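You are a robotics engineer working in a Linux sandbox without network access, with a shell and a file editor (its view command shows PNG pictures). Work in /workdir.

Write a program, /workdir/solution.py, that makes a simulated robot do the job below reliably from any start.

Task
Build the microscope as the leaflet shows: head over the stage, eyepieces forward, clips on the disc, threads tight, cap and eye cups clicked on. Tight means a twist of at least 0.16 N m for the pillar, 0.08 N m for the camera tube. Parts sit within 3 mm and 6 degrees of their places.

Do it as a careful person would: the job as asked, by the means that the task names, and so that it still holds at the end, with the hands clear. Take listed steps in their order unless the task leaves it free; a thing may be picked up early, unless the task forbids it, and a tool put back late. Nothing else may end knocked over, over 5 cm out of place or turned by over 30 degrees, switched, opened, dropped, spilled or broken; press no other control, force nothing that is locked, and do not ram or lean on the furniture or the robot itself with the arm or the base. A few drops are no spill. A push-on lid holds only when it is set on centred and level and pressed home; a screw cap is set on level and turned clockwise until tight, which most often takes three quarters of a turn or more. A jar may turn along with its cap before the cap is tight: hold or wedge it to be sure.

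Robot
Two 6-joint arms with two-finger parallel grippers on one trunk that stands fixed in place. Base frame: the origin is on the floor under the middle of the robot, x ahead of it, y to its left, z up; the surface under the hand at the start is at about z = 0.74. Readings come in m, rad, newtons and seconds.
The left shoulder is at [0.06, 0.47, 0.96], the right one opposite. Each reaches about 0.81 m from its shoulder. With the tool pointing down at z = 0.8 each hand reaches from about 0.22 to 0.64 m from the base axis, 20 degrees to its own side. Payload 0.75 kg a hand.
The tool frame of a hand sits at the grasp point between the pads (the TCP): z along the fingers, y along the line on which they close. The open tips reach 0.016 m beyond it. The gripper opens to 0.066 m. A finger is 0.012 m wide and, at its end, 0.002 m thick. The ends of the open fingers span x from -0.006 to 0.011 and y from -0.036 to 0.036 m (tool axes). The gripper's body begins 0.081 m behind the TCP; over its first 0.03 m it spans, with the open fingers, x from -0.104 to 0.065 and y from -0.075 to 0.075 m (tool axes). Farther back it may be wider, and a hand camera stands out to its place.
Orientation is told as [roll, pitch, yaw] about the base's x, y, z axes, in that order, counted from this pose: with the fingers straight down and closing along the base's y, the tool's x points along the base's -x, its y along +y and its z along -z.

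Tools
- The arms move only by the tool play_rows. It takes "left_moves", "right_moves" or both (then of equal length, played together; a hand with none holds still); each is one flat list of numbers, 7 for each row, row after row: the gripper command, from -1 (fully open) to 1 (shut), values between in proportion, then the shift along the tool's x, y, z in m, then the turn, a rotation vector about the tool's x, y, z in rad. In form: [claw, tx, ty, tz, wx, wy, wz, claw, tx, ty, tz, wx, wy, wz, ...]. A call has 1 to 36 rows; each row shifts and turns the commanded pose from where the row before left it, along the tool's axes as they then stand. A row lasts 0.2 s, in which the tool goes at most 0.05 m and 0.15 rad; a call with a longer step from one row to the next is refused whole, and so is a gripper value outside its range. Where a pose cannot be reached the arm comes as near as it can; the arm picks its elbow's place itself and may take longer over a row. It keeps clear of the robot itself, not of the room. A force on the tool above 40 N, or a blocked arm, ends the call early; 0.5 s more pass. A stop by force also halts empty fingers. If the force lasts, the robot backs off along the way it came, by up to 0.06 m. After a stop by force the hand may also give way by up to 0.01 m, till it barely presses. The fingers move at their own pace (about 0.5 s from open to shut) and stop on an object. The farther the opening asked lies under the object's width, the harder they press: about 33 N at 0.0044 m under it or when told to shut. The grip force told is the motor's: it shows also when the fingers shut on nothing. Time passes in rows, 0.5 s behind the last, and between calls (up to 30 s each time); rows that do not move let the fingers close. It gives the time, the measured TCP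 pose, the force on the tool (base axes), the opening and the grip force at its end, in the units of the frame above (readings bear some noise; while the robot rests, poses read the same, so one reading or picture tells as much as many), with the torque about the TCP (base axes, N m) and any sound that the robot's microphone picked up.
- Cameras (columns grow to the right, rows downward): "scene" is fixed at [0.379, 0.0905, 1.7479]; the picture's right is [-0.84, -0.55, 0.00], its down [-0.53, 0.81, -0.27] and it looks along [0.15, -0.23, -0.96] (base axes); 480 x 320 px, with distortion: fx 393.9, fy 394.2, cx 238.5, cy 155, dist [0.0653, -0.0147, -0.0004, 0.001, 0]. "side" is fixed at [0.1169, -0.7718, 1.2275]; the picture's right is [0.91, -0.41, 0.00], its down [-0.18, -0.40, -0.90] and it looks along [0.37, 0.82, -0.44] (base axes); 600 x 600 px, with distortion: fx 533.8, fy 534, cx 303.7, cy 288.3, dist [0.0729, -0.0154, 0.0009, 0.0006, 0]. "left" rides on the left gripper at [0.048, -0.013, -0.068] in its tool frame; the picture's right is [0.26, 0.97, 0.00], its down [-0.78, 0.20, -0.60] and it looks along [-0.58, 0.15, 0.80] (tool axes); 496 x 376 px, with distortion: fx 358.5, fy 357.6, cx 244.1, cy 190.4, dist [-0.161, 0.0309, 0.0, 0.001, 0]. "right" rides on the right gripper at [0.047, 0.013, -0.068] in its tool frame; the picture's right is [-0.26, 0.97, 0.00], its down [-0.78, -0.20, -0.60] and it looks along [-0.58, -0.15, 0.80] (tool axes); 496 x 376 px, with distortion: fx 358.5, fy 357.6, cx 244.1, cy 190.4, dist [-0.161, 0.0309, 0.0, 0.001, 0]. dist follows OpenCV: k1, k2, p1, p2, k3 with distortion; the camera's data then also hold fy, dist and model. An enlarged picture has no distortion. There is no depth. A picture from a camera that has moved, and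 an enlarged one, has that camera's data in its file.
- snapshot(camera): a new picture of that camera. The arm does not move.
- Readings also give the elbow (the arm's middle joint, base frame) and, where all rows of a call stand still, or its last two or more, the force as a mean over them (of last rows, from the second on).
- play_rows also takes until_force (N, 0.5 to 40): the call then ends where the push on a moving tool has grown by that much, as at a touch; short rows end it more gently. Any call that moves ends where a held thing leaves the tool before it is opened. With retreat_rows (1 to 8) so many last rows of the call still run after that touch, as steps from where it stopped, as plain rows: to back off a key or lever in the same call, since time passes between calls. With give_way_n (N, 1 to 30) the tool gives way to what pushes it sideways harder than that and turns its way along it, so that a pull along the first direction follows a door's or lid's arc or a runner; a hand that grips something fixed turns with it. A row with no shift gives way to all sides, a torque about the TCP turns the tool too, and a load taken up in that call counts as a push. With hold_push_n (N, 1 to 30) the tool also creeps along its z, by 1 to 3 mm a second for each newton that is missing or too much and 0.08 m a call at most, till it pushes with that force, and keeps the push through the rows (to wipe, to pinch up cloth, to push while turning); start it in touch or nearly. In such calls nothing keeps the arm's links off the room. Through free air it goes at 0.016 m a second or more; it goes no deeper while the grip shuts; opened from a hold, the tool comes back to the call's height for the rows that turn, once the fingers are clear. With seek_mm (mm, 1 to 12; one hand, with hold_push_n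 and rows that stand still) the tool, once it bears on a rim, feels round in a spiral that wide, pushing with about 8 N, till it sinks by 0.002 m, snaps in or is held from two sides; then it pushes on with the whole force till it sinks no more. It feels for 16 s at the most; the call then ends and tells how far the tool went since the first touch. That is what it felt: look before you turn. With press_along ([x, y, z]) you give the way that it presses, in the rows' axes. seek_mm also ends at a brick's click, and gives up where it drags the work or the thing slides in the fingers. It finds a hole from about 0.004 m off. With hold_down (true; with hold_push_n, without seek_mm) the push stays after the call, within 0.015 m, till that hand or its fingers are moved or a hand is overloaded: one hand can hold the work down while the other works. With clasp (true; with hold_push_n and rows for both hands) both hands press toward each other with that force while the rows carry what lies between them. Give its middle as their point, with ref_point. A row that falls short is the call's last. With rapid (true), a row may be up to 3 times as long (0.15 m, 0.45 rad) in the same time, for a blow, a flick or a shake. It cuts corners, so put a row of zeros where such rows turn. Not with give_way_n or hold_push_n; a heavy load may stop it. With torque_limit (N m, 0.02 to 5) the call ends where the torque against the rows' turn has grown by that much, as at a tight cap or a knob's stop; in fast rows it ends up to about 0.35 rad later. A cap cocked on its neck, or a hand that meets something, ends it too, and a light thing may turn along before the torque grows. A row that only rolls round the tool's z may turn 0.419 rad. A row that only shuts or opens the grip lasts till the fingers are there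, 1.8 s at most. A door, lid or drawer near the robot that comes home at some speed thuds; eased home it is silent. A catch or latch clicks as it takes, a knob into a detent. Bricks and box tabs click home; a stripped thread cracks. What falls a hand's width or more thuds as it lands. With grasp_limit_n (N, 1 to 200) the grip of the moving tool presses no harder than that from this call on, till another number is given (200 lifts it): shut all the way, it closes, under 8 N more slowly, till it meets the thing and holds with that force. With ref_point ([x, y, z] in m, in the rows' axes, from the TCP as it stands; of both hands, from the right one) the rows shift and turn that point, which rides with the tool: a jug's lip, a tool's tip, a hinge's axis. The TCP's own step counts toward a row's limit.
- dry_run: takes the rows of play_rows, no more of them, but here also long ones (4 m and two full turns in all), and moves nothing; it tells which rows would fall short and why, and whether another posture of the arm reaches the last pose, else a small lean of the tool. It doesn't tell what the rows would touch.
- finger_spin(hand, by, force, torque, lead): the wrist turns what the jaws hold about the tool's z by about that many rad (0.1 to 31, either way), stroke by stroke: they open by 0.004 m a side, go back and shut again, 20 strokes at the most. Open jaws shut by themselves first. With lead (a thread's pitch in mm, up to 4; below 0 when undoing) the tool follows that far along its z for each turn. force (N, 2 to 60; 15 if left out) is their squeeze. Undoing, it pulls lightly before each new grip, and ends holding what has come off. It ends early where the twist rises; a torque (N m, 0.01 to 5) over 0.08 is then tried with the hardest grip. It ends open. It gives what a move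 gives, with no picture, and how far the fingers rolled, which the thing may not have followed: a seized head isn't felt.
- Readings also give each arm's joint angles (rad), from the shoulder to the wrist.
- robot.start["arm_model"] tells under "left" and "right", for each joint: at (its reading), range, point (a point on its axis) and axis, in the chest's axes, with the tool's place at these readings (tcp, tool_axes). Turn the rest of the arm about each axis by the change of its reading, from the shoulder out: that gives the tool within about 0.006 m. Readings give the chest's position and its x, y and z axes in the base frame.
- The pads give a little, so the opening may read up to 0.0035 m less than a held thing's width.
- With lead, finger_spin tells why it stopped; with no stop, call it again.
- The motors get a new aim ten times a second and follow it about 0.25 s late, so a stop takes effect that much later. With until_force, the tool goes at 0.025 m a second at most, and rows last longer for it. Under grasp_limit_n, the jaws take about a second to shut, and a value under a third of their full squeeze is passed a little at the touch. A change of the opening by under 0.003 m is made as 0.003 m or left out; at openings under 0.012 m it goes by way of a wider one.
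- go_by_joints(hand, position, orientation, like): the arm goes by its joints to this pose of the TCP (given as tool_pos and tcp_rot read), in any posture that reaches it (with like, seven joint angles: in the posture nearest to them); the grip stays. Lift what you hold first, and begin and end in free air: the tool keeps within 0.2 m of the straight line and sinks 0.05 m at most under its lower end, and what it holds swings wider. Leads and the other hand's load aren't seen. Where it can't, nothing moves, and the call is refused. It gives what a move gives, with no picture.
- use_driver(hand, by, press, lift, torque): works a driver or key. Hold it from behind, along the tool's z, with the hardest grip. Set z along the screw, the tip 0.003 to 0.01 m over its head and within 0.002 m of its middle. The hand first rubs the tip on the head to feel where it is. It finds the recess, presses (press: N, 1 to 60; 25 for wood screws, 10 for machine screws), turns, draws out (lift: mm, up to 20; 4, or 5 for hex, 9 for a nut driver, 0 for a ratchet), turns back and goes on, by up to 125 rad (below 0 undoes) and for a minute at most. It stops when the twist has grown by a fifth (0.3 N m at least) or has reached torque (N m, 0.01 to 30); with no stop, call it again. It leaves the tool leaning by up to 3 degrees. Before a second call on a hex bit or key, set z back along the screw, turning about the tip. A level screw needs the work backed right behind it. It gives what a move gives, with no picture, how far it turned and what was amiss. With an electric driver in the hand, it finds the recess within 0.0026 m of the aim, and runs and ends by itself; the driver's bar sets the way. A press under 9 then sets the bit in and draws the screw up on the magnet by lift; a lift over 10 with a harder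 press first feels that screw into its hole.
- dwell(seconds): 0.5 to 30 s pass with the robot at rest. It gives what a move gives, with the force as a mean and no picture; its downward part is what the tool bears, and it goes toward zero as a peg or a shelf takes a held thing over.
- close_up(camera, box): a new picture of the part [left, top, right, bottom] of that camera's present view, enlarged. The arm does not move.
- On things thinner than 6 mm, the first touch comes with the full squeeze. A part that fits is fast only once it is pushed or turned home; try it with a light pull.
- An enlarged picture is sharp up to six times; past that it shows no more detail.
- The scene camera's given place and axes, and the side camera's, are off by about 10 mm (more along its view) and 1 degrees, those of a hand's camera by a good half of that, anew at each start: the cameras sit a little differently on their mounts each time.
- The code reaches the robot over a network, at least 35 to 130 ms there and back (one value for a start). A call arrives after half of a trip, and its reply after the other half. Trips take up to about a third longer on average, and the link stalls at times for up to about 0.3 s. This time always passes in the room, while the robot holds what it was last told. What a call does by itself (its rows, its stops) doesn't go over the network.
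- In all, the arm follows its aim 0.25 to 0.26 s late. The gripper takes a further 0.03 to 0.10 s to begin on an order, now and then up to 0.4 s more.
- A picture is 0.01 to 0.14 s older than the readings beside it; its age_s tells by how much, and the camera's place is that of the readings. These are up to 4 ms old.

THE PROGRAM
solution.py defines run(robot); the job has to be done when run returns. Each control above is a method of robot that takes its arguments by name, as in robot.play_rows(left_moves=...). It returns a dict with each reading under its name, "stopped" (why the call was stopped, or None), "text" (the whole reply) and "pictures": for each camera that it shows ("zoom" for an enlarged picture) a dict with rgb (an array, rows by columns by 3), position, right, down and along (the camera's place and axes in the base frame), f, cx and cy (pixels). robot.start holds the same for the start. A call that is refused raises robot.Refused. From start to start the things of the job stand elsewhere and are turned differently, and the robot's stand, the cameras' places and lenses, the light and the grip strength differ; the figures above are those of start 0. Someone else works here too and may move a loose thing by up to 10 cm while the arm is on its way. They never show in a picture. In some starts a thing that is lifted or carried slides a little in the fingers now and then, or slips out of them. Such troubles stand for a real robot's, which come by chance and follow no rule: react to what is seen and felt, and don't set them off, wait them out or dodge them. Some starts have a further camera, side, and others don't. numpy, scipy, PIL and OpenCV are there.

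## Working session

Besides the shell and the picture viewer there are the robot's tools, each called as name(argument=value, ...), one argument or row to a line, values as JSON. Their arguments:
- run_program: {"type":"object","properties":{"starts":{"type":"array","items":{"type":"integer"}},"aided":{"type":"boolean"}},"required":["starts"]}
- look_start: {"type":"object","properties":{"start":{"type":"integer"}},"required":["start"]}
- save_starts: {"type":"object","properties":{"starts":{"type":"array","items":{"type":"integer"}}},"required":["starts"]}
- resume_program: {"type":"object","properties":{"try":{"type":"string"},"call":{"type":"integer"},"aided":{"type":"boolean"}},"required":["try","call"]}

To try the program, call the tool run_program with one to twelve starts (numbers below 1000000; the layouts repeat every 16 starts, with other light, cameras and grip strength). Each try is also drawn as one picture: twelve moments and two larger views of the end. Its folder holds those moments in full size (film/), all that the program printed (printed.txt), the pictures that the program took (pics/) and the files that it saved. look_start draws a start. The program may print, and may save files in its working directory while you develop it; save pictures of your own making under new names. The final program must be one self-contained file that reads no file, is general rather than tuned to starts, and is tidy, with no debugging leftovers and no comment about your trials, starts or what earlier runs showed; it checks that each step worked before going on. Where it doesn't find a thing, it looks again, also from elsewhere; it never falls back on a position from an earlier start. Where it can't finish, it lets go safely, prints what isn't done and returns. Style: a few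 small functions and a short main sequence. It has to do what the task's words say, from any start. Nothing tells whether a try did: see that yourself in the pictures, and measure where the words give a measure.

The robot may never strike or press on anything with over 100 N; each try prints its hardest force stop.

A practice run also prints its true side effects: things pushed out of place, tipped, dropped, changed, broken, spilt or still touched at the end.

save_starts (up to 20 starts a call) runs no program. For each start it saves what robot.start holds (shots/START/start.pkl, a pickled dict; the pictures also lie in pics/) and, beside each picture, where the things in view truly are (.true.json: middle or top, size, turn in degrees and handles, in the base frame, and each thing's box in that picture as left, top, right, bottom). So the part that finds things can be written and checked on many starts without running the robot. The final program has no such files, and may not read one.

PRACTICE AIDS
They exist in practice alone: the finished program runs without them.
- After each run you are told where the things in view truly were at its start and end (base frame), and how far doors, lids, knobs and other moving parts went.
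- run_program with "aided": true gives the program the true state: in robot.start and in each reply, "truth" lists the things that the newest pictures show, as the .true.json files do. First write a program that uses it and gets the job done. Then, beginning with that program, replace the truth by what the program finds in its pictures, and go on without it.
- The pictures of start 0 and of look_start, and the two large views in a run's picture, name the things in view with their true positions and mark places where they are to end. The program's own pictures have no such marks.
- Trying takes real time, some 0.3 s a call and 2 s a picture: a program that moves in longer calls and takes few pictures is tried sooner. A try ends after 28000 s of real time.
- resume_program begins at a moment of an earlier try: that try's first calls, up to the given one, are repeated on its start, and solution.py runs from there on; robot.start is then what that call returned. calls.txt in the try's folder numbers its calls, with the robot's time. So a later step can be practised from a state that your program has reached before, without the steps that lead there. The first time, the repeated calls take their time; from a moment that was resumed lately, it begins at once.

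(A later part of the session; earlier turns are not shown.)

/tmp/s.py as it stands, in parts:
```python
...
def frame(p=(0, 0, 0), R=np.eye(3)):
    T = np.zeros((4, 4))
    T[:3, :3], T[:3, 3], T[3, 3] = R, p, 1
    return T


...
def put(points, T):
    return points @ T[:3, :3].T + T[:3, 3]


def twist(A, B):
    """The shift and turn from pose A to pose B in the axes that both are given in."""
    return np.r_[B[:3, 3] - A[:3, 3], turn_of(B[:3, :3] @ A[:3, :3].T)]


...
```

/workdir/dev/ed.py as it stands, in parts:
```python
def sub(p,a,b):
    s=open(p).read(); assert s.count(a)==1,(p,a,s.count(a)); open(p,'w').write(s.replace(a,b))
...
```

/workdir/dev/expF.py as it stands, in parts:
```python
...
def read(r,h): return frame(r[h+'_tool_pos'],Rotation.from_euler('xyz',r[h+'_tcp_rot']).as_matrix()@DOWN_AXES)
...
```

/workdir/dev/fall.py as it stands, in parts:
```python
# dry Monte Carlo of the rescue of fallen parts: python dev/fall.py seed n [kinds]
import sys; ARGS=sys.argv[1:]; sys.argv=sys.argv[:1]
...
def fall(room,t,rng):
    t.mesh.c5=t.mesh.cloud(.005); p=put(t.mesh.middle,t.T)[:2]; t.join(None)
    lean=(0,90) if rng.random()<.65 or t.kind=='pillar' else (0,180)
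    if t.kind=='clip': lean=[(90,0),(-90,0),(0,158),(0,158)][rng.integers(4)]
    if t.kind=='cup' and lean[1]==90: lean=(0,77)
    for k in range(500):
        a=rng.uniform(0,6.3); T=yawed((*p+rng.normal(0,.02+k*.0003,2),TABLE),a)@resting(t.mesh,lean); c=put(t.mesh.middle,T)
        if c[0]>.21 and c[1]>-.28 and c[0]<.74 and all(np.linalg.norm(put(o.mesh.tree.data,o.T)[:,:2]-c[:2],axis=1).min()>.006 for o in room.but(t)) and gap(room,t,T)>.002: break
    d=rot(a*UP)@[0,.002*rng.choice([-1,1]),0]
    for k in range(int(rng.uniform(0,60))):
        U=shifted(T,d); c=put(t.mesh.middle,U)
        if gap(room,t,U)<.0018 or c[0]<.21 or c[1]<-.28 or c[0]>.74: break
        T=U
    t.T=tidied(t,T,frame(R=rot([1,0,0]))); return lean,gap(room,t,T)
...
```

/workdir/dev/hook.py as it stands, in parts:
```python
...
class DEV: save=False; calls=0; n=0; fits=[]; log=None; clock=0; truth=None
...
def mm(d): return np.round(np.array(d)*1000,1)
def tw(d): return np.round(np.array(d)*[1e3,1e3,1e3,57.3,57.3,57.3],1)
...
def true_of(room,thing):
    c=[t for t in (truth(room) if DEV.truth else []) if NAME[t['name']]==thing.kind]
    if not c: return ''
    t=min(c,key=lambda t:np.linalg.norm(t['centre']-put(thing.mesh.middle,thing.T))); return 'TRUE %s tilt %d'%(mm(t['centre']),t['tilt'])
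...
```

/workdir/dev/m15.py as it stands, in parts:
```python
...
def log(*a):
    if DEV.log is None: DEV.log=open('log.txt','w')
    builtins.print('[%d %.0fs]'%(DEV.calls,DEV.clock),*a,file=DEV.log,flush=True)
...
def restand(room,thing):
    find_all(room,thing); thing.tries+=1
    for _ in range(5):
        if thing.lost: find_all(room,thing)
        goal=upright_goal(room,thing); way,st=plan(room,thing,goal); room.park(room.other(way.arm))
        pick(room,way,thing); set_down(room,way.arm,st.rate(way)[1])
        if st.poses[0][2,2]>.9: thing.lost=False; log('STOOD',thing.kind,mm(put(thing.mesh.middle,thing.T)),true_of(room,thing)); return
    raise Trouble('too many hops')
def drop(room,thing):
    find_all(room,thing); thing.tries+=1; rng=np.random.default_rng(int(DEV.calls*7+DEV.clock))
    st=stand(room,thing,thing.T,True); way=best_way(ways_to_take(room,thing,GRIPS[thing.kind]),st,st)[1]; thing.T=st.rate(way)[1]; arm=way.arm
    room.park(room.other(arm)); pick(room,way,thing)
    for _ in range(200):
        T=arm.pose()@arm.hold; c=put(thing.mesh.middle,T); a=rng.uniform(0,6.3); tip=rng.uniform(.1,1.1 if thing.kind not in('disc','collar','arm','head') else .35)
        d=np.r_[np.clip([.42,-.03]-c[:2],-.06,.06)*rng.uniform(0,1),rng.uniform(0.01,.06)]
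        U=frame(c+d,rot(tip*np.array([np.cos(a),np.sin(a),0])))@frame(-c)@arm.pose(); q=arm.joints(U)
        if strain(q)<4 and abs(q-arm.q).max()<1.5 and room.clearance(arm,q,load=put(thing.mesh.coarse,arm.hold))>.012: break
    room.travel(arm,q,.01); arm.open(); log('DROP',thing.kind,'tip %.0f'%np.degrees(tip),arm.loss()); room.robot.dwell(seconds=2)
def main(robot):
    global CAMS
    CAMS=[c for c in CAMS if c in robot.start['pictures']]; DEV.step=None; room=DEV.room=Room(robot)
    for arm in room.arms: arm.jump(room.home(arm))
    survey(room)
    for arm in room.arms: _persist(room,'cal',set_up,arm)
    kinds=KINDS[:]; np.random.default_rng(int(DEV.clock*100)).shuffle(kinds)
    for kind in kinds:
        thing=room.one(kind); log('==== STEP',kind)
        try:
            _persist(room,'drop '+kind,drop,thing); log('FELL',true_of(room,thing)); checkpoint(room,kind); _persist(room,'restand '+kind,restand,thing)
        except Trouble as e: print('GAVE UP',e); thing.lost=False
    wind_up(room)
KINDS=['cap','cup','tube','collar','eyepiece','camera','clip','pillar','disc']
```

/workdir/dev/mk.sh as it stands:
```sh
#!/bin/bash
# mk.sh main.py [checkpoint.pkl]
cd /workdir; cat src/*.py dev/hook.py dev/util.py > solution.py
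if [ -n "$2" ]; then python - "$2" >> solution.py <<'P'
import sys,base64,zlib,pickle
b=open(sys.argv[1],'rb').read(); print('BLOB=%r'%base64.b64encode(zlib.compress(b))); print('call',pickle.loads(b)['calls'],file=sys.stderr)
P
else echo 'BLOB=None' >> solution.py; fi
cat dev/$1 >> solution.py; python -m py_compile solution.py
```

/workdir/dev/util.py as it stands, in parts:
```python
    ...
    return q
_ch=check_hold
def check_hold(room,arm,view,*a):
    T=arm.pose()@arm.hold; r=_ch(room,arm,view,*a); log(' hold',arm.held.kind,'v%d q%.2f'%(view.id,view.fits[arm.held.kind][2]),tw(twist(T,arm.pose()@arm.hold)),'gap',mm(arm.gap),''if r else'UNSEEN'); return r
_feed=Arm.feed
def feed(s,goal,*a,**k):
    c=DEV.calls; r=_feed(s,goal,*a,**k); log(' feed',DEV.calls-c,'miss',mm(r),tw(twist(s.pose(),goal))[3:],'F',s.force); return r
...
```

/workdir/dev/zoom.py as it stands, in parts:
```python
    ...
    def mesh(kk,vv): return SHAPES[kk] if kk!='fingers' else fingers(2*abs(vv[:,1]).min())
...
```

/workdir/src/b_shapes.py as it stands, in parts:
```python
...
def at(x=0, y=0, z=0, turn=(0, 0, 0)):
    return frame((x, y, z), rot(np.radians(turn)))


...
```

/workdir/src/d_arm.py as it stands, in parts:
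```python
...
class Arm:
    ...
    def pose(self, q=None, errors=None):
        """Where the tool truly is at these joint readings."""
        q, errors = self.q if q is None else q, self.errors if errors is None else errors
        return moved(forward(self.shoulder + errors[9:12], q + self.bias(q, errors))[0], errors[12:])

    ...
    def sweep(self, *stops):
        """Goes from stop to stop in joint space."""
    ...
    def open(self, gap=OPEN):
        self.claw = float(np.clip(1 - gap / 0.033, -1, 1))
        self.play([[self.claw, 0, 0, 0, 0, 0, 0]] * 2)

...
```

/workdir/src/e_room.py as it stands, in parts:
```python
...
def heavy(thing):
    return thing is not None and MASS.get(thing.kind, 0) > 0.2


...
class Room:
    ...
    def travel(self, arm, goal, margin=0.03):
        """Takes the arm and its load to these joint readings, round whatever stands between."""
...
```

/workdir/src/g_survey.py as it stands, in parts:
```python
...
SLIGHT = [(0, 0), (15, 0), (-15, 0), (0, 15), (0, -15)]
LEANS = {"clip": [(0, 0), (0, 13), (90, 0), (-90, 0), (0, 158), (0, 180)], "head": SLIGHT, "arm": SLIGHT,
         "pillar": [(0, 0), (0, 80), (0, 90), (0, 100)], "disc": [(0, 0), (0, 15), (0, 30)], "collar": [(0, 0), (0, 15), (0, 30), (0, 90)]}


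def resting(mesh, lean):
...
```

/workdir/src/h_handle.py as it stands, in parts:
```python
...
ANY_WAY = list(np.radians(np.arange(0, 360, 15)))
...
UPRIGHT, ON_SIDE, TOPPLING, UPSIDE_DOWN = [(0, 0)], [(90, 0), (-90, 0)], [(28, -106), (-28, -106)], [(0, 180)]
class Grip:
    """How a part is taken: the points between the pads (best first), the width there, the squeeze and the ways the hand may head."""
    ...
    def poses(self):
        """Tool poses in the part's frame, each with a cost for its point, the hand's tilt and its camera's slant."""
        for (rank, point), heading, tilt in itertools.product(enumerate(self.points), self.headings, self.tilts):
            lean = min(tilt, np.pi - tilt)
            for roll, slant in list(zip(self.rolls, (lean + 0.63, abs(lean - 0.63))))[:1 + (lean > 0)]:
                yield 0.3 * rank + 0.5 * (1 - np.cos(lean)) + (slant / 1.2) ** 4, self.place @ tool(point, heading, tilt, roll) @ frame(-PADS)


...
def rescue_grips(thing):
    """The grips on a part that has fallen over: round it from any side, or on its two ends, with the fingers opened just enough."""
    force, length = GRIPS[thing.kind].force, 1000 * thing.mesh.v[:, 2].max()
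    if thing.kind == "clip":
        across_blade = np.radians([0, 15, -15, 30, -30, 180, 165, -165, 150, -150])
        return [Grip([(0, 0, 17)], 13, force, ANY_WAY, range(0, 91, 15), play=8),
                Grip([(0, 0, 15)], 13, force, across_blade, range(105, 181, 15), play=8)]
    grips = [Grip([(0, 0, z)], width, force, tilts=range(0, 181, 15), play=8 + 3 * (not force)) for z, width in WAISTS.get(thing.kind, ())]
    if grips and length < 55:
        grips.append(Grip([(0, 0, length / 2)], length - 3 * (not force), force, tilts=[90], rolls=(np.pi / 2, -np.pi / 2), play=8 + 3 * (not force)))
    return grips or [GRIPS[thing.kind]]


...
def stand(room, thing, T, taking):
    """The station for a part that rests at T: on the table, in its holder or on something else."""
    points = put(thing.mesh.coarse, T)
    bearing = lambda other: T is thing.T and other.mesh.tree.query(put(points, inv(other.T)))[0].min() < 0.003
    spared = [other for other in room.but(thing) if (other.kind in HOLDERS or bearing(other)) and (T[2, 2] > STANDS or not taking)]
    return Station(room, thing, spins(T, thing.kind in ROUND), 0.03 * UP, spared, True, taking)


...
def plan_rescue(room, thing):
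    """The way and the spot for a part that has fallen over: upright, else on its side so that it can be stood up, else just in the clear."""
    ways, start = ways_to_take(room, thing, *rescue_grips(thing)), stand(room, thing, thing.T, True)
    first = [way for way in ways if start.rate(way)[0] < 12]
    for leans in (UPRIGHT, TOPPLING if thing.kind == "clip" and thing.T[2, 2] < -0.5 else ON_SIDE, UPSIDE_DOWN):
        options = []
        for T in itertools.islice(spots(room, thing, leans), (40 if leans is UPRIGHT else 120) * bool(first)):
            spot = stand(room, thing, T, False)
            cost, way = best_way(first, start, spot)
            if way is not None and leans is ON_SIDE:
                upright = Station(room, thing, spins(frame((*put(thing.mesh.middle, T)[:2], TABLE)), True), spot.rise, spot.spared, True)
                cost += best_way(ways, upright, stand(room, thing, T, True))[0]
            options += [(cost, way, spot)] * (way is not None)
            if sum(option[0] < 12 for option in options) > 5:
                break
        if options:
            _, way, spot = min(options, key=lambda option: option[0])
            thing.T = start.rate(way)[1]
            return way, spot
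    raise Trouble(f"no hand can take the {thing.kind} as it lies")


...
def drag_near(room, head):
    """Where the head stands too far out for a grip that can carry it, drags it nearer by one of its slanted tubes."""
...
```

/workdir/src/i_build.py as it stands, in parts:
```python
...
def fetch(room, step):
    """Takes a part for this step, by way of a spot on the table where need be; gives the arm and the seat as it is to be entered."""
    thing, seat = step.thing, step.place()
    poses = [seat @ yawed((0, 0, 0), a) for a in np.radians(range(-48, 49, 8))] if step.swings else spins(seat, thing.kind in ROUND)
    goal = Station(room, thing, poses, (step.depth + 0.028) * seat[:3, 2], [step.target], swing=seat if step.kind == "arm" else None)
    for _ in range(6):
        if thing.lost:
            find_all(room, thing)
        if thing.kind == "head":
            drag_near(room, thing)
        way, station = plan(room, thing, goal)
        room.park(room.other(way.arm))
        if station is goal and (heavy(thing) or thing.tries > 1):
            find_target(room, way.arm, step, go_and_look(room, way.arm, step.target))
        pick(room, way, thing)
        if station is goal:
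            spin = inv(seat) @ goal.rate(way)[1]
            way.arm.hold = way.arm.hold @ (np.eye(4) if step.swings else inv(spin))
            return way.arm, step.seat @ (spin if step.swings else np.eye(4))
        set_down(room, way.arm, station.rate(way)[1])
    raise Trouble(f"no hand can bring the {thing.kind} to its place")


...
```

```bash
cd /workdir && python - <<'E'
exec(open('dev/ed.py').read())
sub('src/h_handle.py','''    if thing.kind == "clip":
        across_blade''','''    if thing.kind == "arm":
        return [Grip([(-1, 0, 26)], 40, force, [0, np.pi], range(0, 181, 15), play=12),
                *(Grip([(0, 0, 29)], 31.4, force, ANY_WAY, range(0, 76, 15), play=12, place=at(-36.1, 0, 26, (a, 0, 0))) for a in (90, -90))]
    if thing.kind == "head":
        return [Grip([(10, 0, 66)], 57.8, force, [0, np.pi], range(0, 181, 15)), Grip([(0, 0, 36)], 49.6, force, ANY_WAY, range(45, 136, 15), play=12)]
    if thing.kind == "clip":
        across_blade''')
sub('src/h_handle.py','''    for leans in (UPRIGHT, TOPPLING if thing.kind == "clip" and thing.T[2, 2] < -0.5 else ON_SIDE, UPSIDE_DOWN):
''','''    lying = [(0, -73), (0, 90)] if thing.kind == "head" else ON_SIDE
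    for leans in (UPRIGHT, TOPPLING if thing.kind == "clip" and thing.T[2, 2] < -0.5 else lying, UPSIDE_DOWN)[:3 - heavy(thing)]:
''')
sub('src/h_handle.py','''            if way is not None and leans is ON_SIDE:''','''            if way is not None and leans is lying:''')
sub('src/i_build.py','''        if thing.kind == "head":
            drag_near''','''        if thing.kind == "head" and thing.upright:
            drag_near''')
sub('src/g_survey.py','''LEANS = {"clip": [(0, 0), (0, 13), (90, 0), (-90, 0), (0, 158), (0, 180)], "head": SLIGHT, "arm": SLIGHT,
''','''LEANS = {"clip": [(0, 0), (0, 13), (90, 0), (-90, 0), (0, 158), (0, 180)],
         "head": SLIGHT + [(0, -73), (0, 90), (0, 160), (75, 30), (-75, 30)],
         "arm": SLIGHT + [(0, 90), (0, -169), *((side * x, y) for x, y in ((38, 4), (80, 28), (90, 0)) for side in (1, -1))],
''')
sub('dev/fall.py','''    if t.kind=='cup' and''','''    if t.kind=='arm': lean=[(90,0),(-90,0),(-80,28),(80,28),(44,5),(-44,5),(0,-169),(0,90)][rng.integers(8)]
    if t.kind=='head': lean=[(0,-73),(0,90),(72,27),(-72,27)][rng.integers(4)]
    if t.kind=='cup' and''')
E
time (timeout 560 python dev/fall.py 1 14 arm > /tmp/a.txt & timeout 560 python dev/fall.py 2 14 head > /tmp/b.txt; wait); cat /tmp/a.txt /tmp/b.txt | cut -c1-260
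```

```text
7 arm (44, 5) gap16 at [ 522. -225.] R30> lean44 lean44 R25(2.4) OK 5s
8 arm (0, -169) gap26 at [ 480. -255.] R128^f> lean169 lean177 lean90 lean90 R133^>[ov -1.6 0.1] lean90 lean97 lean90 lean90 L45f> lean90 lean100 L20^> R30^>[ov 0.7 -0.9] R50^(2.5)[ov -1.3 0.7] OK 31s
15 arm (-90, 0) gap20 at [ 561. -258.] R47> lean90 lean94 R45^(1.4) OK 4s
4 arm (-44, 5) gap13 at [ 546. -219.] R47> lean44 lean44 R45^(1.3) OK 3s
5 arm (0, 90) gap59 at [ 584. -280.] R90> lean90 lean136 lean90 lean90 R60> lean90 lean90 lean90 lean90 R33> lean90 lean97 R25^> R50^(1.7)[ov -0.8 0.3] OK 49s
9 arm (-44, 5) gap42 at [ 502. -279.] R45> lean44 lean55 R50^(2.6)[ov -1.2 0.7] OK 2s
3 arm (44, 5) gap2 at [ 544. -210.] R15> lean44 lean41 R40^(1.4) OK 2s
12 arm (90, 0) gap2 at [ 531. -245.] R79> lean90 lean90 lean90 lean90 L47> lean90 lean89 L20> R35(1.1)[ov 1.0 -0.5] OK 23s
13 arm (0, 90) gap12 at [ 622. -195.] R90f> lean90 lean134 lean90 lean90 R33> lean90 lean89 R45^(1.4) OK 42s
11 arm (80, 28) gap63 at [ 519. -257.] R90>[ov -1.3 0.0] lean84 lean90 lean90 lean90 L60F> lean90 lean88 L20^> R50(1.9)[ov -0.1 0.6] OK 18s
0 arm (80, 28) gap3 at [ 598. -173.] R119^> lean84 lean90 lean90 lean90 L30f> lean90 lean89 L20^> R50^(1.6)[ov 0.9 0.2] OK 19s
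10 arm (80, 28) gap50 at [ 578. -230.] R33^>[ov -1.8 0.3] lean84 lean84 R50f(2.5)[ov -1.1 0.8] OK 5s
13 arm (0, -169) gap2 at [ 514. -213.] R133^f>[ov -3.2 0.5] lean169 lean170 lean90 lean90 L33f> lean90 lean100 !!no hand can bring the arm to its place !!no hand can bring the arm to its place 23s
5 arm (44, 5) gap25 at [ 557. -214.] R21>[ov -0.6 0.0] lean44 lean44 R50^f(1.7)[ov -0.9 0.3] OK 3s
13 head (0, 90) gap73 at [472. 155.] L60>[ov 0.3 0.3]@0,36 lean90  haul20/t41(-13) lean90 lean89 L15>[ov 1.5 0.1]@12,70 raise1.36  haul70/t14(16) R20(1.1)[ov -1.2 0.2]@12,70 OK 18s
11 head (72, 27) gap47 at [541. 136.] L45^>[ov 1.1 -2.8]@0,36 lean76 raise0.97  haul60/t36(-7) lean76 lean76 L0>@12,70 R25(2.0)[ov -0.1 0.9]@17,72 OK 12s
10 head (72, 27) gap24 at [568. 115.] L45^>[ov 1.3 -3.7]@0,36 lean76 raise1.25  haul70/t32(-0) lean76 lean76 L15>[ov -3.0 0.6]@12,70 raise0.61 R25(2.6)[ov -0.8 1.2]@17,72 OK 11s
6 head (72, 27) gap30 at [640. 181.] !!no hand can take the head as it lies !!no hand can take the head as it lies 1s
3 head (0, 90) gap3 at [554.  66.] L60>[ov 1.8 -2.5]@0,36 lean90 raise1.69  haul90/t41(2) lean90 lean88 L0>@12,70 R20(0.8)[ov 1.5 0.0]@12,70 raise1.44  haul90/t19(10) OK 13s
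14 head (72, 27) gap2 at [515.  68.] L45^>[ov 0.7 -2.7]@0,36 lean76 raise0.68  haul50/t36(2) lean76 lean87 L0>@12,70 R20(0.8)[ov -0.3 0.1]@12,70 OK 13s
3 head (0, 90) gap52 at [495. 117.] L60^F>[ov 0.8 -3.2]@10,66 lean90 raise0.73  haul70/t30(2) lean90 lean89 L0>@12,70 R20(0.8)[ov 1.5 0.0]@12,70 raise1.44  haul90/t19(10) OK 14s
11 head (0, -73) gap3 at [604. 112.] L45^>[ov 1.9 -1.0]@0,36 lean73 raise1.76  haul100/t37(2) lean73 lean73 L0>@12,70 R25(2.0)[ov -0.1 0.9]@17,72 OK 11s
4 head (-72, 27) gap69 at [574. 196.] L45^>[ov 0.6 -1.3]@0,36 lean76 raise0.48  haul30/t32(-20) lean76 lean78 L15>[ov -0.6 1.1]@12,70 raise1.12 R20(1.0)[ov -1.7 0.2]@12,70 OK 14s
12 head (-72, 27) gap2 at [533.  37.] L45^>[ov 1.9 -1.1]@0,36 lean76 raise1.83  haul90/t43(3) lean76 lean75 L10>[ov -2.4 0.1]@12,70 R15(0.7)@12,70 OK 16s
6 head (0, -73) gap52 at [594. 206.] L75>[ov 1.6 -3.2]@10,66 lean73 raise1.48  haul70/t1(-23) lean73 lean82 L15>[ov -3.8 1.2]@12,70 raise1.27 R25(2.2)[ov -1.9 1.0]@17,72 OK 12s
14 head (-72, 27) gap3 at [583.  85.] !!no hand can take the head as it lies !!no hand can take the head as it lies 5s
7 head (-72, 27) gap16 at [528.  73.] L45^>[ov 1.3 -0.2]@0,36 lean76 raise1.17  haul60/t38(3) lean76 lean74 L10>[ov 0.1 -0.7]@12,70 R15(0.7)@12,70 OK 15s
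13 head (72, 27) gap3 at [522.  76.] L45^>[ov 0.7 -1.1]@0,36 lean76 raise0.58  haul40/t36(2) lean76 lean79 R0>[ov 0.6 -0.9]@12,70 raise0.49  haul40/t0(16) R20(1.1)[ov -1.4 0.2]@12,70 OK 13s
real	3m48.796s
user	6m32.743s
sys	0m0.236s
```

```bash
cd /workdir && python - <<'E'
s=open('dev/m15.py').read()
s=s.replace("tip=rng.uniform(.1,1.1 if thing.kind not in('disc','collar','arm','head') else .35)","tip=rng.uniform(.55,.95)")
s=s.replace("        U=frame(c+d,","        if thing.kind=='arm': a=np.arctan2(T[1,0],T[0,0])+rng.choice([0,np.pi])+rng.normal(0,.2)\n        U=frame(c+d,")
s=s.replace("room.travel(arm,q,.01); arm.open()","arm.sweep(q); arm.open()")
s=s.replace("KINDS=['cap','cup','tube','collar','eyepiece','camera','clip','pillar','disc']","KINDS=['arm','head','arm']")
s=s.replace("; np.random.default_rng(int(DEV.clock*100)).shuffle(kinds)","")
s=s.replace("    st=stand(room,thing,thing.T,True); way=best_way","    if thing.kind=='head': drag_near(room,thing)\n    st=stand(room,thing,thing.T,True); way=best_way")
s=s.replace("if st.poses[0][2,2]>.9: thing.lost=False; log('STOOD',thing.kind,mm(put(thing.mesh.middle,thing.T)),true_of(room,thing)); return","log('SET',thing.kind,mm(put(thing.mesh.middle,thing.T)),thing.T[:3,2],true_of(room,thing))\n        if st.poses[0][2,2]>.9: return")
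s+='''
_ch=check_hold
def check_hold(room,arm,view,*a):
    h=arm.hold.copy(); r=_ch(room,arm,view,*a); log(' hold',r,'v%d'%view.id,tw(twist(h,arm.hold)),'lean %.0f'%np.degrees(np.arccos((arm.pose()@arm.hold)[2,2]))); return r
'''
open('dev/m16.py','w').write(s)
E
bash dev/mk.sh m16.py
```

```text
(no output)
```

run_program(
  starts=[7,12,14,3],
  aided=true,
)

```text
start 7: the program ran to its end; ended at 183 s after 103 calls; force stops 0; side effects: scope arm is still touched; picture: runs/056_start7/film.png
truly, at the start (base frame, m): microscope base middle [0.486, -0.08, 0.759], turned -91.0 degrees; stage disc middle [0.271, 0.138, 0.744], turned -119.0 degrees; stage clip middle [0.324, 0.03, 0.759], turned 180.0 degrees; stage clip middle [0.324, -0.016, 0.759], turned 180.0 degrees; stop collar middle [0.237, -0.048, 0.747], turned -93.0 degrees; focus arm middle [0.534, -0.235, 0.766], turned -93.0 degrees; microscope head middle [0.544, 0.064, 0.8], turned -84.0 degrees; eyepiece middle [0.34, -0.074, 0.765], turned -90.0 degrees; eyepiece middle [0.34, -0.134, 0.765], turned -90.0 degrees; microscope camera middle [0.678, -0.151, 0.767], turned -72.0 degrees; pillar middle [0.671, 0.012, 0.837], turned -106.0 degrees; pillar cap middle [0.225, -0.135, 0.748], turned -100.0 degrees; eye cup middle [0.233, -0.196, 0.748], turned -98.0 degrees; eye cup middle [0.33, -0.239, 0.748], turned -68.0 degrees; camera tube middle [0.416, -0.198, 0.762], turned -85.0 degrees; eyepiece rest middle [0.34, -0.054, 0.748], turned -90.0 degrees
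truly, at the end (base frame, m): microscope base middle [0.486, -0.08, 0.759], turned -91.0 degrees; stage disc middle [0.271, 0.138, 0.744], turned -119.0 degrees; stage clip middle [0.324, 0.03, 0.759], turned 180.0 degrees; stage clip middle [0.324, -0.016, 0.759], turned 180.0 degrees; stop collar middle [0.237, -0.048, 0.747], turned -93.0 degrees; focus arm middle [0.535, -0.235, 0.797], turned -93.0 degrees; microscope head middle [0.544, 0.064, 0.8], turned -84.0 degrees; eyepiece middle [0.34, -0.074, 0.765], turned -90.0 degrees; eyepiece middle [0.34, -0.134, 0.765], turned -90.0 degrees; microscope camera middle [0.678, -0.151, 0.767], turned -72.0 degrees; pillar middle [0.671, 0.012, 0.837], turned -106.0 degrees; pillar cap middle [0.225, -0.135, 0.748], turned -100.0 degrees; eye cup middle [0.233, -0.196, 0.748], turned -98.0 degrees; eye cup middle [0.33, -0.239, 0.748], turned -68.0 degrees; camera tube middle [0.416, -0.198, 0.762], turned -85.0 degrees; camera rest middle [0.678, -0.151, 0.75], turned -72.0 degrees
CRASH RecursionError('maximum recursion depth exceeded')

start 12: the program ran to its end; ended at 211 s after 127 calls; force stops 0; side effects: scope arm is still touched; picture: runs/056_start12/film.png
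truly, at the start (base frame, m): microscope base middle [0.496, -0.088, 0.759], turned -90.0 degrees; stage disc middle [0.356, 0.14, 0.744], turned -104.0 degrees; stage clip middle [0.324, 0.03, 0.759], turned 180.0 degrees; stage clip middle [0.324, -0.016, 0.759], turned 180.0 degrees; stop collar middle [0.261, -0.051, 0.747], turned -98.0 degrees; focus arm middle [0.53, -0.23, 0.766], turned -95.0 degrees; microscope head middle [0.462, 0.073, 0.8], turned -97.0 degrees; eyepiece middle [0.34, -0.074, 0.765], turned -90.0 degrees; eyepiece middle [0.34, -0.134, 0.765], turned -90.0 degrees; microscope camera middle [0.681, -0.211, 0.767], turned -113.0 degrees; pillar middle [0.64, 0.067, 0.837], turned -120.0 degrees; pillar cap middle [0.245, -0.138, 0.748], turned -62.0 degrees; eye cup middle [0.232, -0.2, 0.748], turned -104.0 degrees; eye cup middle [0.343, -0.25, 0.748], turned -67.0 degrees; camera tube middle [0.414, -0.266, 0.762], turned -96.0 degrees; eyepiece rest middle [0.34, -0.054, 0.748], turned -90.0 degrees
truly, at the end (base frame, m): microscope base middle [0.496, -0.088, 0.759], turned -90.0 degrees; stage disc middle [0.356, 0.14, 0.744], turned -104.0 degrees; stage clip middle [0.324, 0.03, 0.759], turned 180.0 degrees; stage clip middle [0.324, -0.016, 0.759], turned 180.0 degrees; stop collar middle [0.261, -0.051, 0.747], turned -98.0 degrees; focus arm middle [0.533, -0.228, 0.798], turned -95.0 degrees; microscope head middle [0.462, 0.073, 0.8], turned -97.0 degrees; eyepiece middle [0.34, -0.074, 0.765], turned -90.0 degrees; eyepiece middle [0.34, -0.134, 0.765], turned -90.0 degrees; microscope camera middle [0.681, -0.211, 0.767], turned -113.0 degrees; pillar middle [0.64, 0.067, 0.837], turned -120.0 degrees; pillar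 cap middle [0.245, -0.138, 0.748], turned -62.0 degrees; eye cup middle [0.232, -0.2, 0.748], turned -104.0 degrees; eye cup middle [0.343, -0.25, 0.748], turned -67.0 degrees; camera tube middle [0.414, -0.266, 0.762], turned -96.0 degrees; camera rest middle [0.681, -0.211, 0.75], turned -113.0 degrees
CRASH RecursionError('maximum recursion depth exceeded')

start 14: the program ran to its end; ended at 206 s after 124 calls; force stops 0; side effects: scope arm is still touched; picture: runs/056_start14/film.png
truly, at the start (base frame, m): microscope base middle [0.51, -0.066, 0.759], turned -84.0 degrees; stage disc middle [0.273, 0.109, 0.744], turned -69.0 degrees; stage clip middle [0.333, 0.005, 0.759], turned 175.0 degrees; stage clip middle [0.329, -0.041, 0.759], turned 175.0 degrees; stop collar middle [0.262, -0.069, 0.747], turned -90.0 degrees; focus arm middle [0.562, -0.221, 0.766], turned -103.0 degrees; microscope head middle [0.544, 0.089, 0.8], turned -95.0 degrees; eyepiece middle [0.34, -0.1, 0.765], turned -95.0 degrees; eyepiece middle [0.334, -0.16, 0.765], turned -95.0 degrees; microscope camera middle [0.701, -0.241, 0.767], turned -90.0 degrees; pillar middle [0.662, 0.099, 0.837], turned -60.0 degrees; pillar cap middle [0.258, -0.125, 0.748], turned -92.0 degrees; eye cup middle [0.253, -0.246, 0.748], turned -92.0 degrees; eye cup middle [0.364, -0.24, 0.748], turned -127.0 degrees; camera tube middle [0.432, -0.226, 0.762], turned -73.0 degrees; eyepiece rest middle [0.341, -0.08, 0.748], turned -95.0 degrees
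truly, at the end (base frame, m): microscope base middle [0.51, -0.066, 0.759], turned -84.0 degrees; stage disc middle [0.273, 0.109, 0.744], turned -69.0 degrees; stage clip middle [0.333, 0.005, 0.759], turned 175.0 degrees; stage clip middle [0.329, -0.041, 0.759], turned 175.0 degrees; stop collar middle [0.262, -0.069, 0.747], turned -90.0 degrees; focus arm middle [0.564, -0.22, 0.796], turned -103.0 degrees; microscope head middle [0.544, 0.089, 0.8], turned -95.0 degrees; eyepiece middle [0.34, -0.1, 0.765], turned -95.0 degrees; eyepiece middle [0.334, -0.16, 0.765], turned -95.0 degrees; microscope camera middle [0.701, -0.241, 0.767], turned -90.0 degrees; pillar middle [0.662, 0.099, 0.837], turned -60.0 degrees; pillar cap middle [0.258, -0.125, 0.748], turned -92.0 degrees; eye cup middle [0.253, -0.246, 0.748], turned -92.0 degrees; eye cup middle [0.364, -0.24, 0.748], turned -127.0 degrees; camera tube middle [0.432, -0.226, 0.762], turned -73.0 degrees; camera rest middle [0.701, -0.241, 0.75], turned -90.0 degrees
CRASH RecursionError('maximum recursion depth exceeded')

start 3: the program ran to its end; ended at 189 s after 102 calls; force stops 0; side effects: scope arm is still touched; picture: runs/056_start3/film.png
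truly, at the start (base frame, m): microscope base middle [0.508, -0.062, 0.759], turned -101.0 degrees; stage disc middle [0.287, 0.139, 0.744], turned -108.0 degrees; stage clip middle [0.328, 0.02, 0.759], turned 177.0 degrees; stage clip middle [0.326, -0.026, 0.759], turned 177.0 degrees; stop collar middle [0.26, -0.063, 0.747], turned -106.0 degrees; focus arm middle [0.534, -0.22, 0.766], turned -100.0 degrees; microscope head middle [0.537, 0.109, 0.8], turned -91.0 degrees; eyepiece middle [0.338, -0.085, 0.765], turned -93.0 degrees; eyepiece middle [0.335, -0.145, 0.765], turned -93.0 degrees; microscope camera middle [0.7, -0.177, 0.767], turned -55.0 degrees; pillar middle [0.717, 0.062, 0.837], turned -106.0 degrees; pillar cap middle [0.234, -0.138, 0.748], turned -85.0 degrees; eye cup middle [0.237, -0.234, 0.748], turned -80.0 degrees; eye cup middle [0.295, -0.246, 0.748], turned -91.0 degrees; camera tube middle [0.408, -0.259, 0.762], turned -84.0 degrees; eyepiece rest middle [0.34, -0.065, 0.748], turned -93.0 degrees
truly, at the end (base frame, m): microscope base middle [0.508, -0.062, 0.759], turned -101.0 degrees; stage disc middle [0.287, 0.139, 0.744], turned -108.0 degrees; stage clip middle [0.328, 0.02, 0.759], turned 177.0 degrees; stage clip middle [0.326, -0.026, 0.759], turned 177.0 degrees; stop collar middle [0.26, -0.063, 0.747], turned -106.0 degrees; focus arm middle [0.535, -0.22, 0.796], turned -101.0 degrees; microscope head middle [0.537, 0.109, 0.8], turned -91.0 degrees; eyepiece middle [0.338, -0.085, 0.765], turned -93.0 degrees; eyepiece middle [0.335, -0.145, 0.765], turned -93.0 degrees; microscope camera middle [0.7, -0.177, 0.767], turned -55.0 degrees; pillar middle [0.717, 0.062, 0.837], turned -106.0 degrees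; pillar cap middle [0.234, -0.138, 0.748], turned -85.0 degrees; eye cup middle [0.237, -0.234, 0.748], turned -80.0 degrees; eye cup middle [0.295, -0.246, 0.748], turned -91.0 degrees; camera tube middle [0.408, -0.259, 0.762], turned -84.0 degrees; camera rest middle [0.7, -0.177, 0.75], turned -55.0 degrees
CRASH RecursionError('maximum recursion depth exceeded')
```

```bash
cd /workdir && grep -n "_ch\b" dev/util.py dev/hook.py | cut -c1-200; python - <<'E'
s=open('dev/m16.py').read(); s=s[:s.index('\n_ch=check_hold')]+'\n'; open('dev/m16.py','w').write(s)
E
bash dev/mk.sh m16.py; cat dev/util.py | cut -c1-220
```

```text
dev/util.py:6:_ch=check_hold
dev/util.py:8:    T=arm.pose()@arm.hold; r=_ch(room,arm,view,*a); log(' hold',arm.held.kind,'v%d q%.2f'%(view.id,view.fits[arm.held.kind][2]),tw(twist(T,arm.pose()@arm.hold)),'gap',mm(arm.gap),''if r 
_locate=locate
def locate(room,arm,thing,view,*a):
    T=thing.T.copy(); q=_locate(room,arm,thing,view,*a)
    if arm is not None and not DEV.quiet: log(' locate',thing.kind,'v%d q%.2f'%(view.id,q),tw(twist(T,thing.T)),'at',mm(thing.T[:3,3]))
    return q
_ch=check_hold
def check_hold(room,arm,view,*a):
    T=arm.pose()@arm.hold; r=_ch(room,arm,view,*a); log(' hold',arm.held.kind,'v%d q%.2f'%(view.id,view.fits[arm.held.kind][2]),tw(twist(T,arm.pose()@arm.hold)),'gap',mm(arm.gap),''if r else'UNSEEN'); return r
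_feed=Arm.feed
def feed(s,goal,*a,**k):
    c=DEV.calls; r=_feed(s,goal,*a,**k); log(' feed',DEV.calls-c,'miss',mm(r),tw(twist(s.pose(),goal))[3:],'F',s.force); return r
Arm.feed=feed
_drive=Arm.drive
def drive(s,direction,depth,force,*a,**k):
    c=DEV.calls; T=s.pose(); h=s.sounds; r=_drive(s,direction,depth,force,*a,**k); log(' drive',DEV.calls-c,'of',mm(depth),force,'N got',mm(r),tw(twist(T,s.pose())),'F',s.force,'CLICK'*(s.sounds>h)); return r
Arm.drive=drive
def show(room,*kinds):
    for t in truth(room):
        if NAME[t['name']] in kinds:
            k,T=true_pose(t); log('  TRUE',k,mm(T[:3,3]),'yaw',(t['yaw']+90),'tilt',t['tilt'],'z',t['foot_top_z'])
def peek(room,p,tag,half=60):
    if 'side' not in CAMS: return
    s=room.side; d=np.array(p)-s['position']; z=d@s['along']; u=s['cx']+s['f']*(d@s['right'])/z; v=s['cy']+s['f']*(d@s['down'])/z
    im=room.robot.close_up(camera='side',box=[int(a) for a in(u-half,v-half,u+half,v+half)])['pictures']['zoom']['rgb']
    cv2.imwrite('p%04d_%s.jpg'%(DEV.calls,tag),im[:,:,::-1])
def begin(robot,both=True):
    global CAMS
    if BLOB: room=restore(robot,BLOB); room.side=robot.snapshot(camera='side')['pictures']['side']; return room
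    CAMS=[c for c in CAMS if c in robot.start['pictures']]
    room=Room(robot); room.side=robot.start['pictures'].get('side')
    for a in room.arms: a.jump(room.home(a))
    room.things=true_things(truth(room)); log([t.kind for t in room.things])
    if not room.all('rest'):
        e=sorted(room.all('eyepiece')+room.all('clip'),key=lambda t:t.T[1,3]); d=(e[-1].T-e[0].T)[:3,3]; T=yawed((*e[0].T[:2,3],.74),np.arctan2(-d[0],d[1]))@frame((0,.079,0)); room.things.append(Thing('rest',T))
    room.left_edge=max(.18,room.one('head').T[1,3]+.055); room.right_edge=min(t.T[1,3] for t in room.things)
    for a in room.arms[::-1]:
        calibrate(room,a); log('errors',np.degrees(a.errors[:9]),mm(a.errors[9:12]),tw(a.errors[12:]))
        if a.name=='left': room.park(a)
    checkpoint(room,'cal'); return room
def M(x=0,y=0,z=0,yaw=0): return yawed(np.array([x,y,z])/1000,np.radians(yaw))
_ru=Arm.run_up
def run_up(s,goal,direction,distance,*a):
    r=_ru(s,goal,direction,distance,*a); log(' run_up off',mm(s.pose()[:3,3]-(goal[:3,3]-distance*s.course[0])),'F',s.force); return r
Arm.run_up=run_up
_route=route
def route(*a):
    t=time.process_time(); r=_route(*a); t=time.process_time()-t
    if t>4: log(' route',r and len(r),'cpu %.1f'%t)
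    return r
TRACE=[]
_play=Arm.play
def play(s,rows,**o):
    r=_play(s,rows,**o); TRACE.append((DEV.calls,DEV.clock,s.name,len(rows),inverse(s.shoulder,s.aim,s.q),s.q,s.pose(),s.force,s.torque,s.gap,s.held and s.held.kind)); return r
Arm.play=play
_dump=dump
def dump(): _dump(); pickle.dump(TRACE,open('trace.pkl','wb'))
```

run_program(
  starts=[7,12,14],
  aided=true,
)

```text
start 7: the program ran to its end; ended at 2243 s after 480 calls; force stops 0; side effects: scope arm on the floor; picture: runs/057_start7/film.png
truly, at the start (base frame, m): microscope base middle [0.486, -0.08, 0.759], turned -91.0 degrees; stage disc middle [0.271, 0.138, 0.744], turned -119.0 degrees; stage clip middle [0.324, 0.03, 0.759], turned 180.0 degrees; stage clip middle [0.324, -0.016, 0.759], turned 180.0 degrees; stop collar middle [0.237, -0.048, 0.747], turned -93.0 degrees; focus arm middle [0.534, -0.235, 0.766], turned -93.0 degrees; microscope head middle [0.544, 0.064, 0.8], turned -84.0 degrees; eyepiece middle [0.34, -0.074, 0.765], turned -90.0 degrees; eyepiece middle [0.34, -0.134, 0.765], turned -90.0 degrees; microscope camera middle [0.678, -0.151, 0.767], turned -72.0 degrees; pillar middle [0.671, 0.012, 0.837], turned -106.0 degrees; pillar cap middle [0.225, -0.135, 0.748], turned -100.0 degrees; eye cup middle [0.233, -0.196, 0.748], turned -98.0 degrees; eye cup middle [0.33, -0.239, 0.748], turned -68.0 degrees; camera tube middle [0.416, -0.198, 0.762], turned -85.0 degrees; eyepiece rest middle [0.34, -0.054, 0.748], turned -90.0 degrees
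truly, at the end (base frame, m): microscope base middle [0.486, -0.08, 0.759], turned -91.0 degrees; stage disc middle [0.271, 0.138, 0.744], turned -119.0 degrees; stage clip middle [0.324, 0.03, 0.759], turned 180.0 degrees; stage clip middle [0.324, -0.016, 0.759], turned 180.0 degrees; stop collar middle [0.237, -0.048, 0.747], turned -93.0 degrees; microscope head middle [0.447, 0.109, 0.8], turned -148.0 degrees; eyepiece middle [0.34, -0.074, 0.765], turned -90.0 degrees; eyepiece middle [0.34, -0.134, 0.765], turned -90.0 degrees; microscope camera middle [0.678, -0.151, 0.767], turned -72.0 degrees; pillar middle [0.671, 0.012, 0.837], turned -106.0 degrees; pillar cap middle [0.225, -0.135, 0.748], turned -100.0 degrees; eye cup middle [0.233, -0.196, 0.748], turned -98.0 degrees; eye cup middle [0.33, -0.239, 0.748], turned -68.0 degrees; camera tube middle [0.406, -0.19, 0.762], turned -52.0 degrees; pillar rest middle [0.671, 0.012, 0.75], turned -106.0 degrees; camera rest middle [0.678, -0.151, 0.75], turned -72.0 degrees
restand arm: the arm was not found
restand arm: the arm was not found
restand arm: the arm was not found
restand arm: the arm was not found
restand arm: the arm was not found
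restand arm: the arm was not found
GAVE UP gave up at the restand arm
drop arm: the arm was not found
CRASH AttributeError("'NoneType' object has no attribute 'arm'")

start 12: the program ran to its end; ended at 645 s after 379 calls; force stops 0; side effects: none; picture: runs/057_start12/film.png
truly, at the start (base frame, m): microscope base middle [0.496, -0.088, 0.759], turned -90.0 degrees; stage disc middle [0.356, 0.14, 0.744], turned -104.0 degrees; stage clip middle [0.324, 0.03, 0.759], turned 180.0 degrees; stage clip middle [0.324, -0.016, 0.759], turned 180.0 degrees; stop collar middle [0.261, -0.051, 0.747], turned -98.0 degrees; focus arm middle [0.53, -0.23, 0.766], turned -95.0 degrees; microscope head middle [0.462, 0.073, 0.8], turned -97.0 degrees; eyepiece middle [0.34, -0.074, 0.765], turned -90.0 degrees; eyepiece middle [0.34, -0.134, 0.765], turned -90.0 degrees; microscope camera middle [0.681, -0.211, 0.767], turned -113.0 degrees; pillar middle [0.64, 0.067, 0.837], turned -120.0 degrees; pillar cap middle [0.245, -0.138, 0.748], turned -62.0 degrees; eye cup middle [0.232, -0.2, 0.748], turned -104.0 degrees; eye cup middle [0.343, -0.25, 0.748], turned -67.0 degrees; camera tube middle [0.414, -0.266, 0.762], turned -96.0 degrees; eyepiece rest middle [0.34, -0.054, 0.748], turned -90.0 degrees
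truly, at the end (base frame, m): microscope base middle [0.496, -0.088, 0.759], turned -90.0 degrees; stage disc middle [0.356, 0.14, 0.744], turned -104.0 degrees; stage clip middle [0.319, 0.029, 0.759], turned -178.0 degrees; stage clip middle [0.32, -0.017, 0.759], turned -178.0 degrees; stop collar middle [0.261, -0.051, 0.747], turned -98.0 degrees; focus arm middle [0.511, -0.196, 0.775], turned -88.0 degrees; microscope head middle [0.287, 0.089, 0.8], turned -34.0 degrees; eyepiece middle [0.338, -0.074, 0.765], turned -89.0 degrees; eyepiece middle [0.339, -0.134, 0.765], turned -88.0 degrees; microscope camera middle [0.681, -0.211, 0.767], turned -113.0 degrees; pillar middle [0.64, 0.067, 0.837], turned -120.0 degrees; pillar cap middle [0.245, -0.138, 0.748], turned -62.0 degrees; eye cup middle [0.232, -0.2, 0.748], turned -104.0 degrees; eye cup middle [0.343, -0.25, 0.748], turned -67.0 degrees; camera tube middle [0.414, -0.266, 0.762], turned -96.0 degrees; pot lid middle [0.475, 0.75, 0.744], turned -90.0 degrees
restand arm: no hand can bring the arm to its place
restand arm: no hand can bring the arm to its place
restand arm: no hand can bring the arm to its place
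restand arm: no hand can bring the arm to its place
restand arm: no hand can bring the arm to its place
restand arm: no hand can bring the arm to its place
GAVE UP gave up at the restand arm

start 14: the program ran to its end; ended at 625 s after 389 calls; force stops 0; side effects: none; picture: runs/057_start14/film.png
truly, at the start (base frame, m): microscope base middle [0.51, -0.066, 0.759], turned -84.0 degrees; stage disc middle [0.273, 0.109, 0.744], turned -69.0 degrees; stage clip middle [0.333, 0.005, 0.759], turned 175.0 degrees; stage clip middle [0.329, -0.041, 0.759], turned 175.0 degrees; stop collar middle [0.262, -0.069, 0.747], turned -90.0 degrees; focus arm middle [0.562, -0.221, 0.766], turned -103.0 degrees; microscope head middle [0.544, 0.089, 0.8], turned -95.0 degrees; eyepiece middle [0.34, -0.1, 0.765], turned -95.0 degrees; eyepiece middle [0.334, -0.16, 0.765], turned -95.0 degrees; microscope camera middle [0.701, -0.241, 0.767], turned -90.0 degrees; pillar middle [0.662, 0.099, 0.837], turned -60.0 degrees; pillar cap middle [0.258, -0.125, 0.748], turned -92.0 degrees; eye cup middle [0.253, -0.246, 0.748], turned -92.0 degrees; eye cup middle [0.364, -0.24, 0.748], turned -127.0 degrees; camera tube middle [0.432, -0.226, 0.762], turned -73.0 degrees; eyepiece rest middle [0.341, -0.08, 0.748], turned -95.0 degrees
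truly, at the end (base frame, m): microscope base middle [0.51, -0.066, 0.759], turned -84.0 degrees; stage disc middle [0.273, 0.109, 0.744], turned -69.0 degrees; stage clip middle [0.333, 0.005, 0.759], turned 175.0 degrees; stage clip middle [0.329, -0.041, 0.759], turned 175.0 degrees; stop collar middle [0.262, -0.069, 0.747], turned -90.0 degrees; focus arm middle [0.512, -0.228, 0.766], turned -113.0 degrees; microscope head middle [0.341, 0.137, 0.8], turned -21.0 degrees; eyepiece middle [0.34, -0.1, 0.765], turned -95.0 degrees; eyepiece middle [0.334, -0.16, 0.765], turned -95.0 degrees; microscope camera middle [0.701, -0.241, 0.767], turned -90.0 degrees; pillar middle [0.662, 0.099, 0.837], turned -60.0 degrees; pillar cap middle [0.258, -0.125, 0.748], turned -92.0 degrees; eye cup middle [0.253, -0.246, 0.748], turned -92.0 degrees; eye cup middle [0.364, -0.24, 0.748], turned -127.0 degrees; camera tube middle [0.429, -0.228, 0.762], turned -76.0 degrees; pot lid middle [0.475, 0.75, 0.744], turned -90.0 degrees
restand arm: no hand can bring the arm to its place
restand arm: no hand can bring the arm to its place
restand arm: no hand can bring the arm to its place
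restand arm: no hand can bring the arm to its place
restand arm: no hand can bring the arm to its place
restand arm: no hand can bring the arm to its place
GAVE UP gave up at the restand arm
restand arm: no hand can bring the arm to its place
restand arm: no hand can bring the arm to its place
restand arm: no hand can bring the arm to its place
restand arm: no hand can bring the arm to its place
restand arm: no hand can bring the arm to its place
restand arm: no hand can bring the arm to its place
GAVE UP gave up at the restand arm
```

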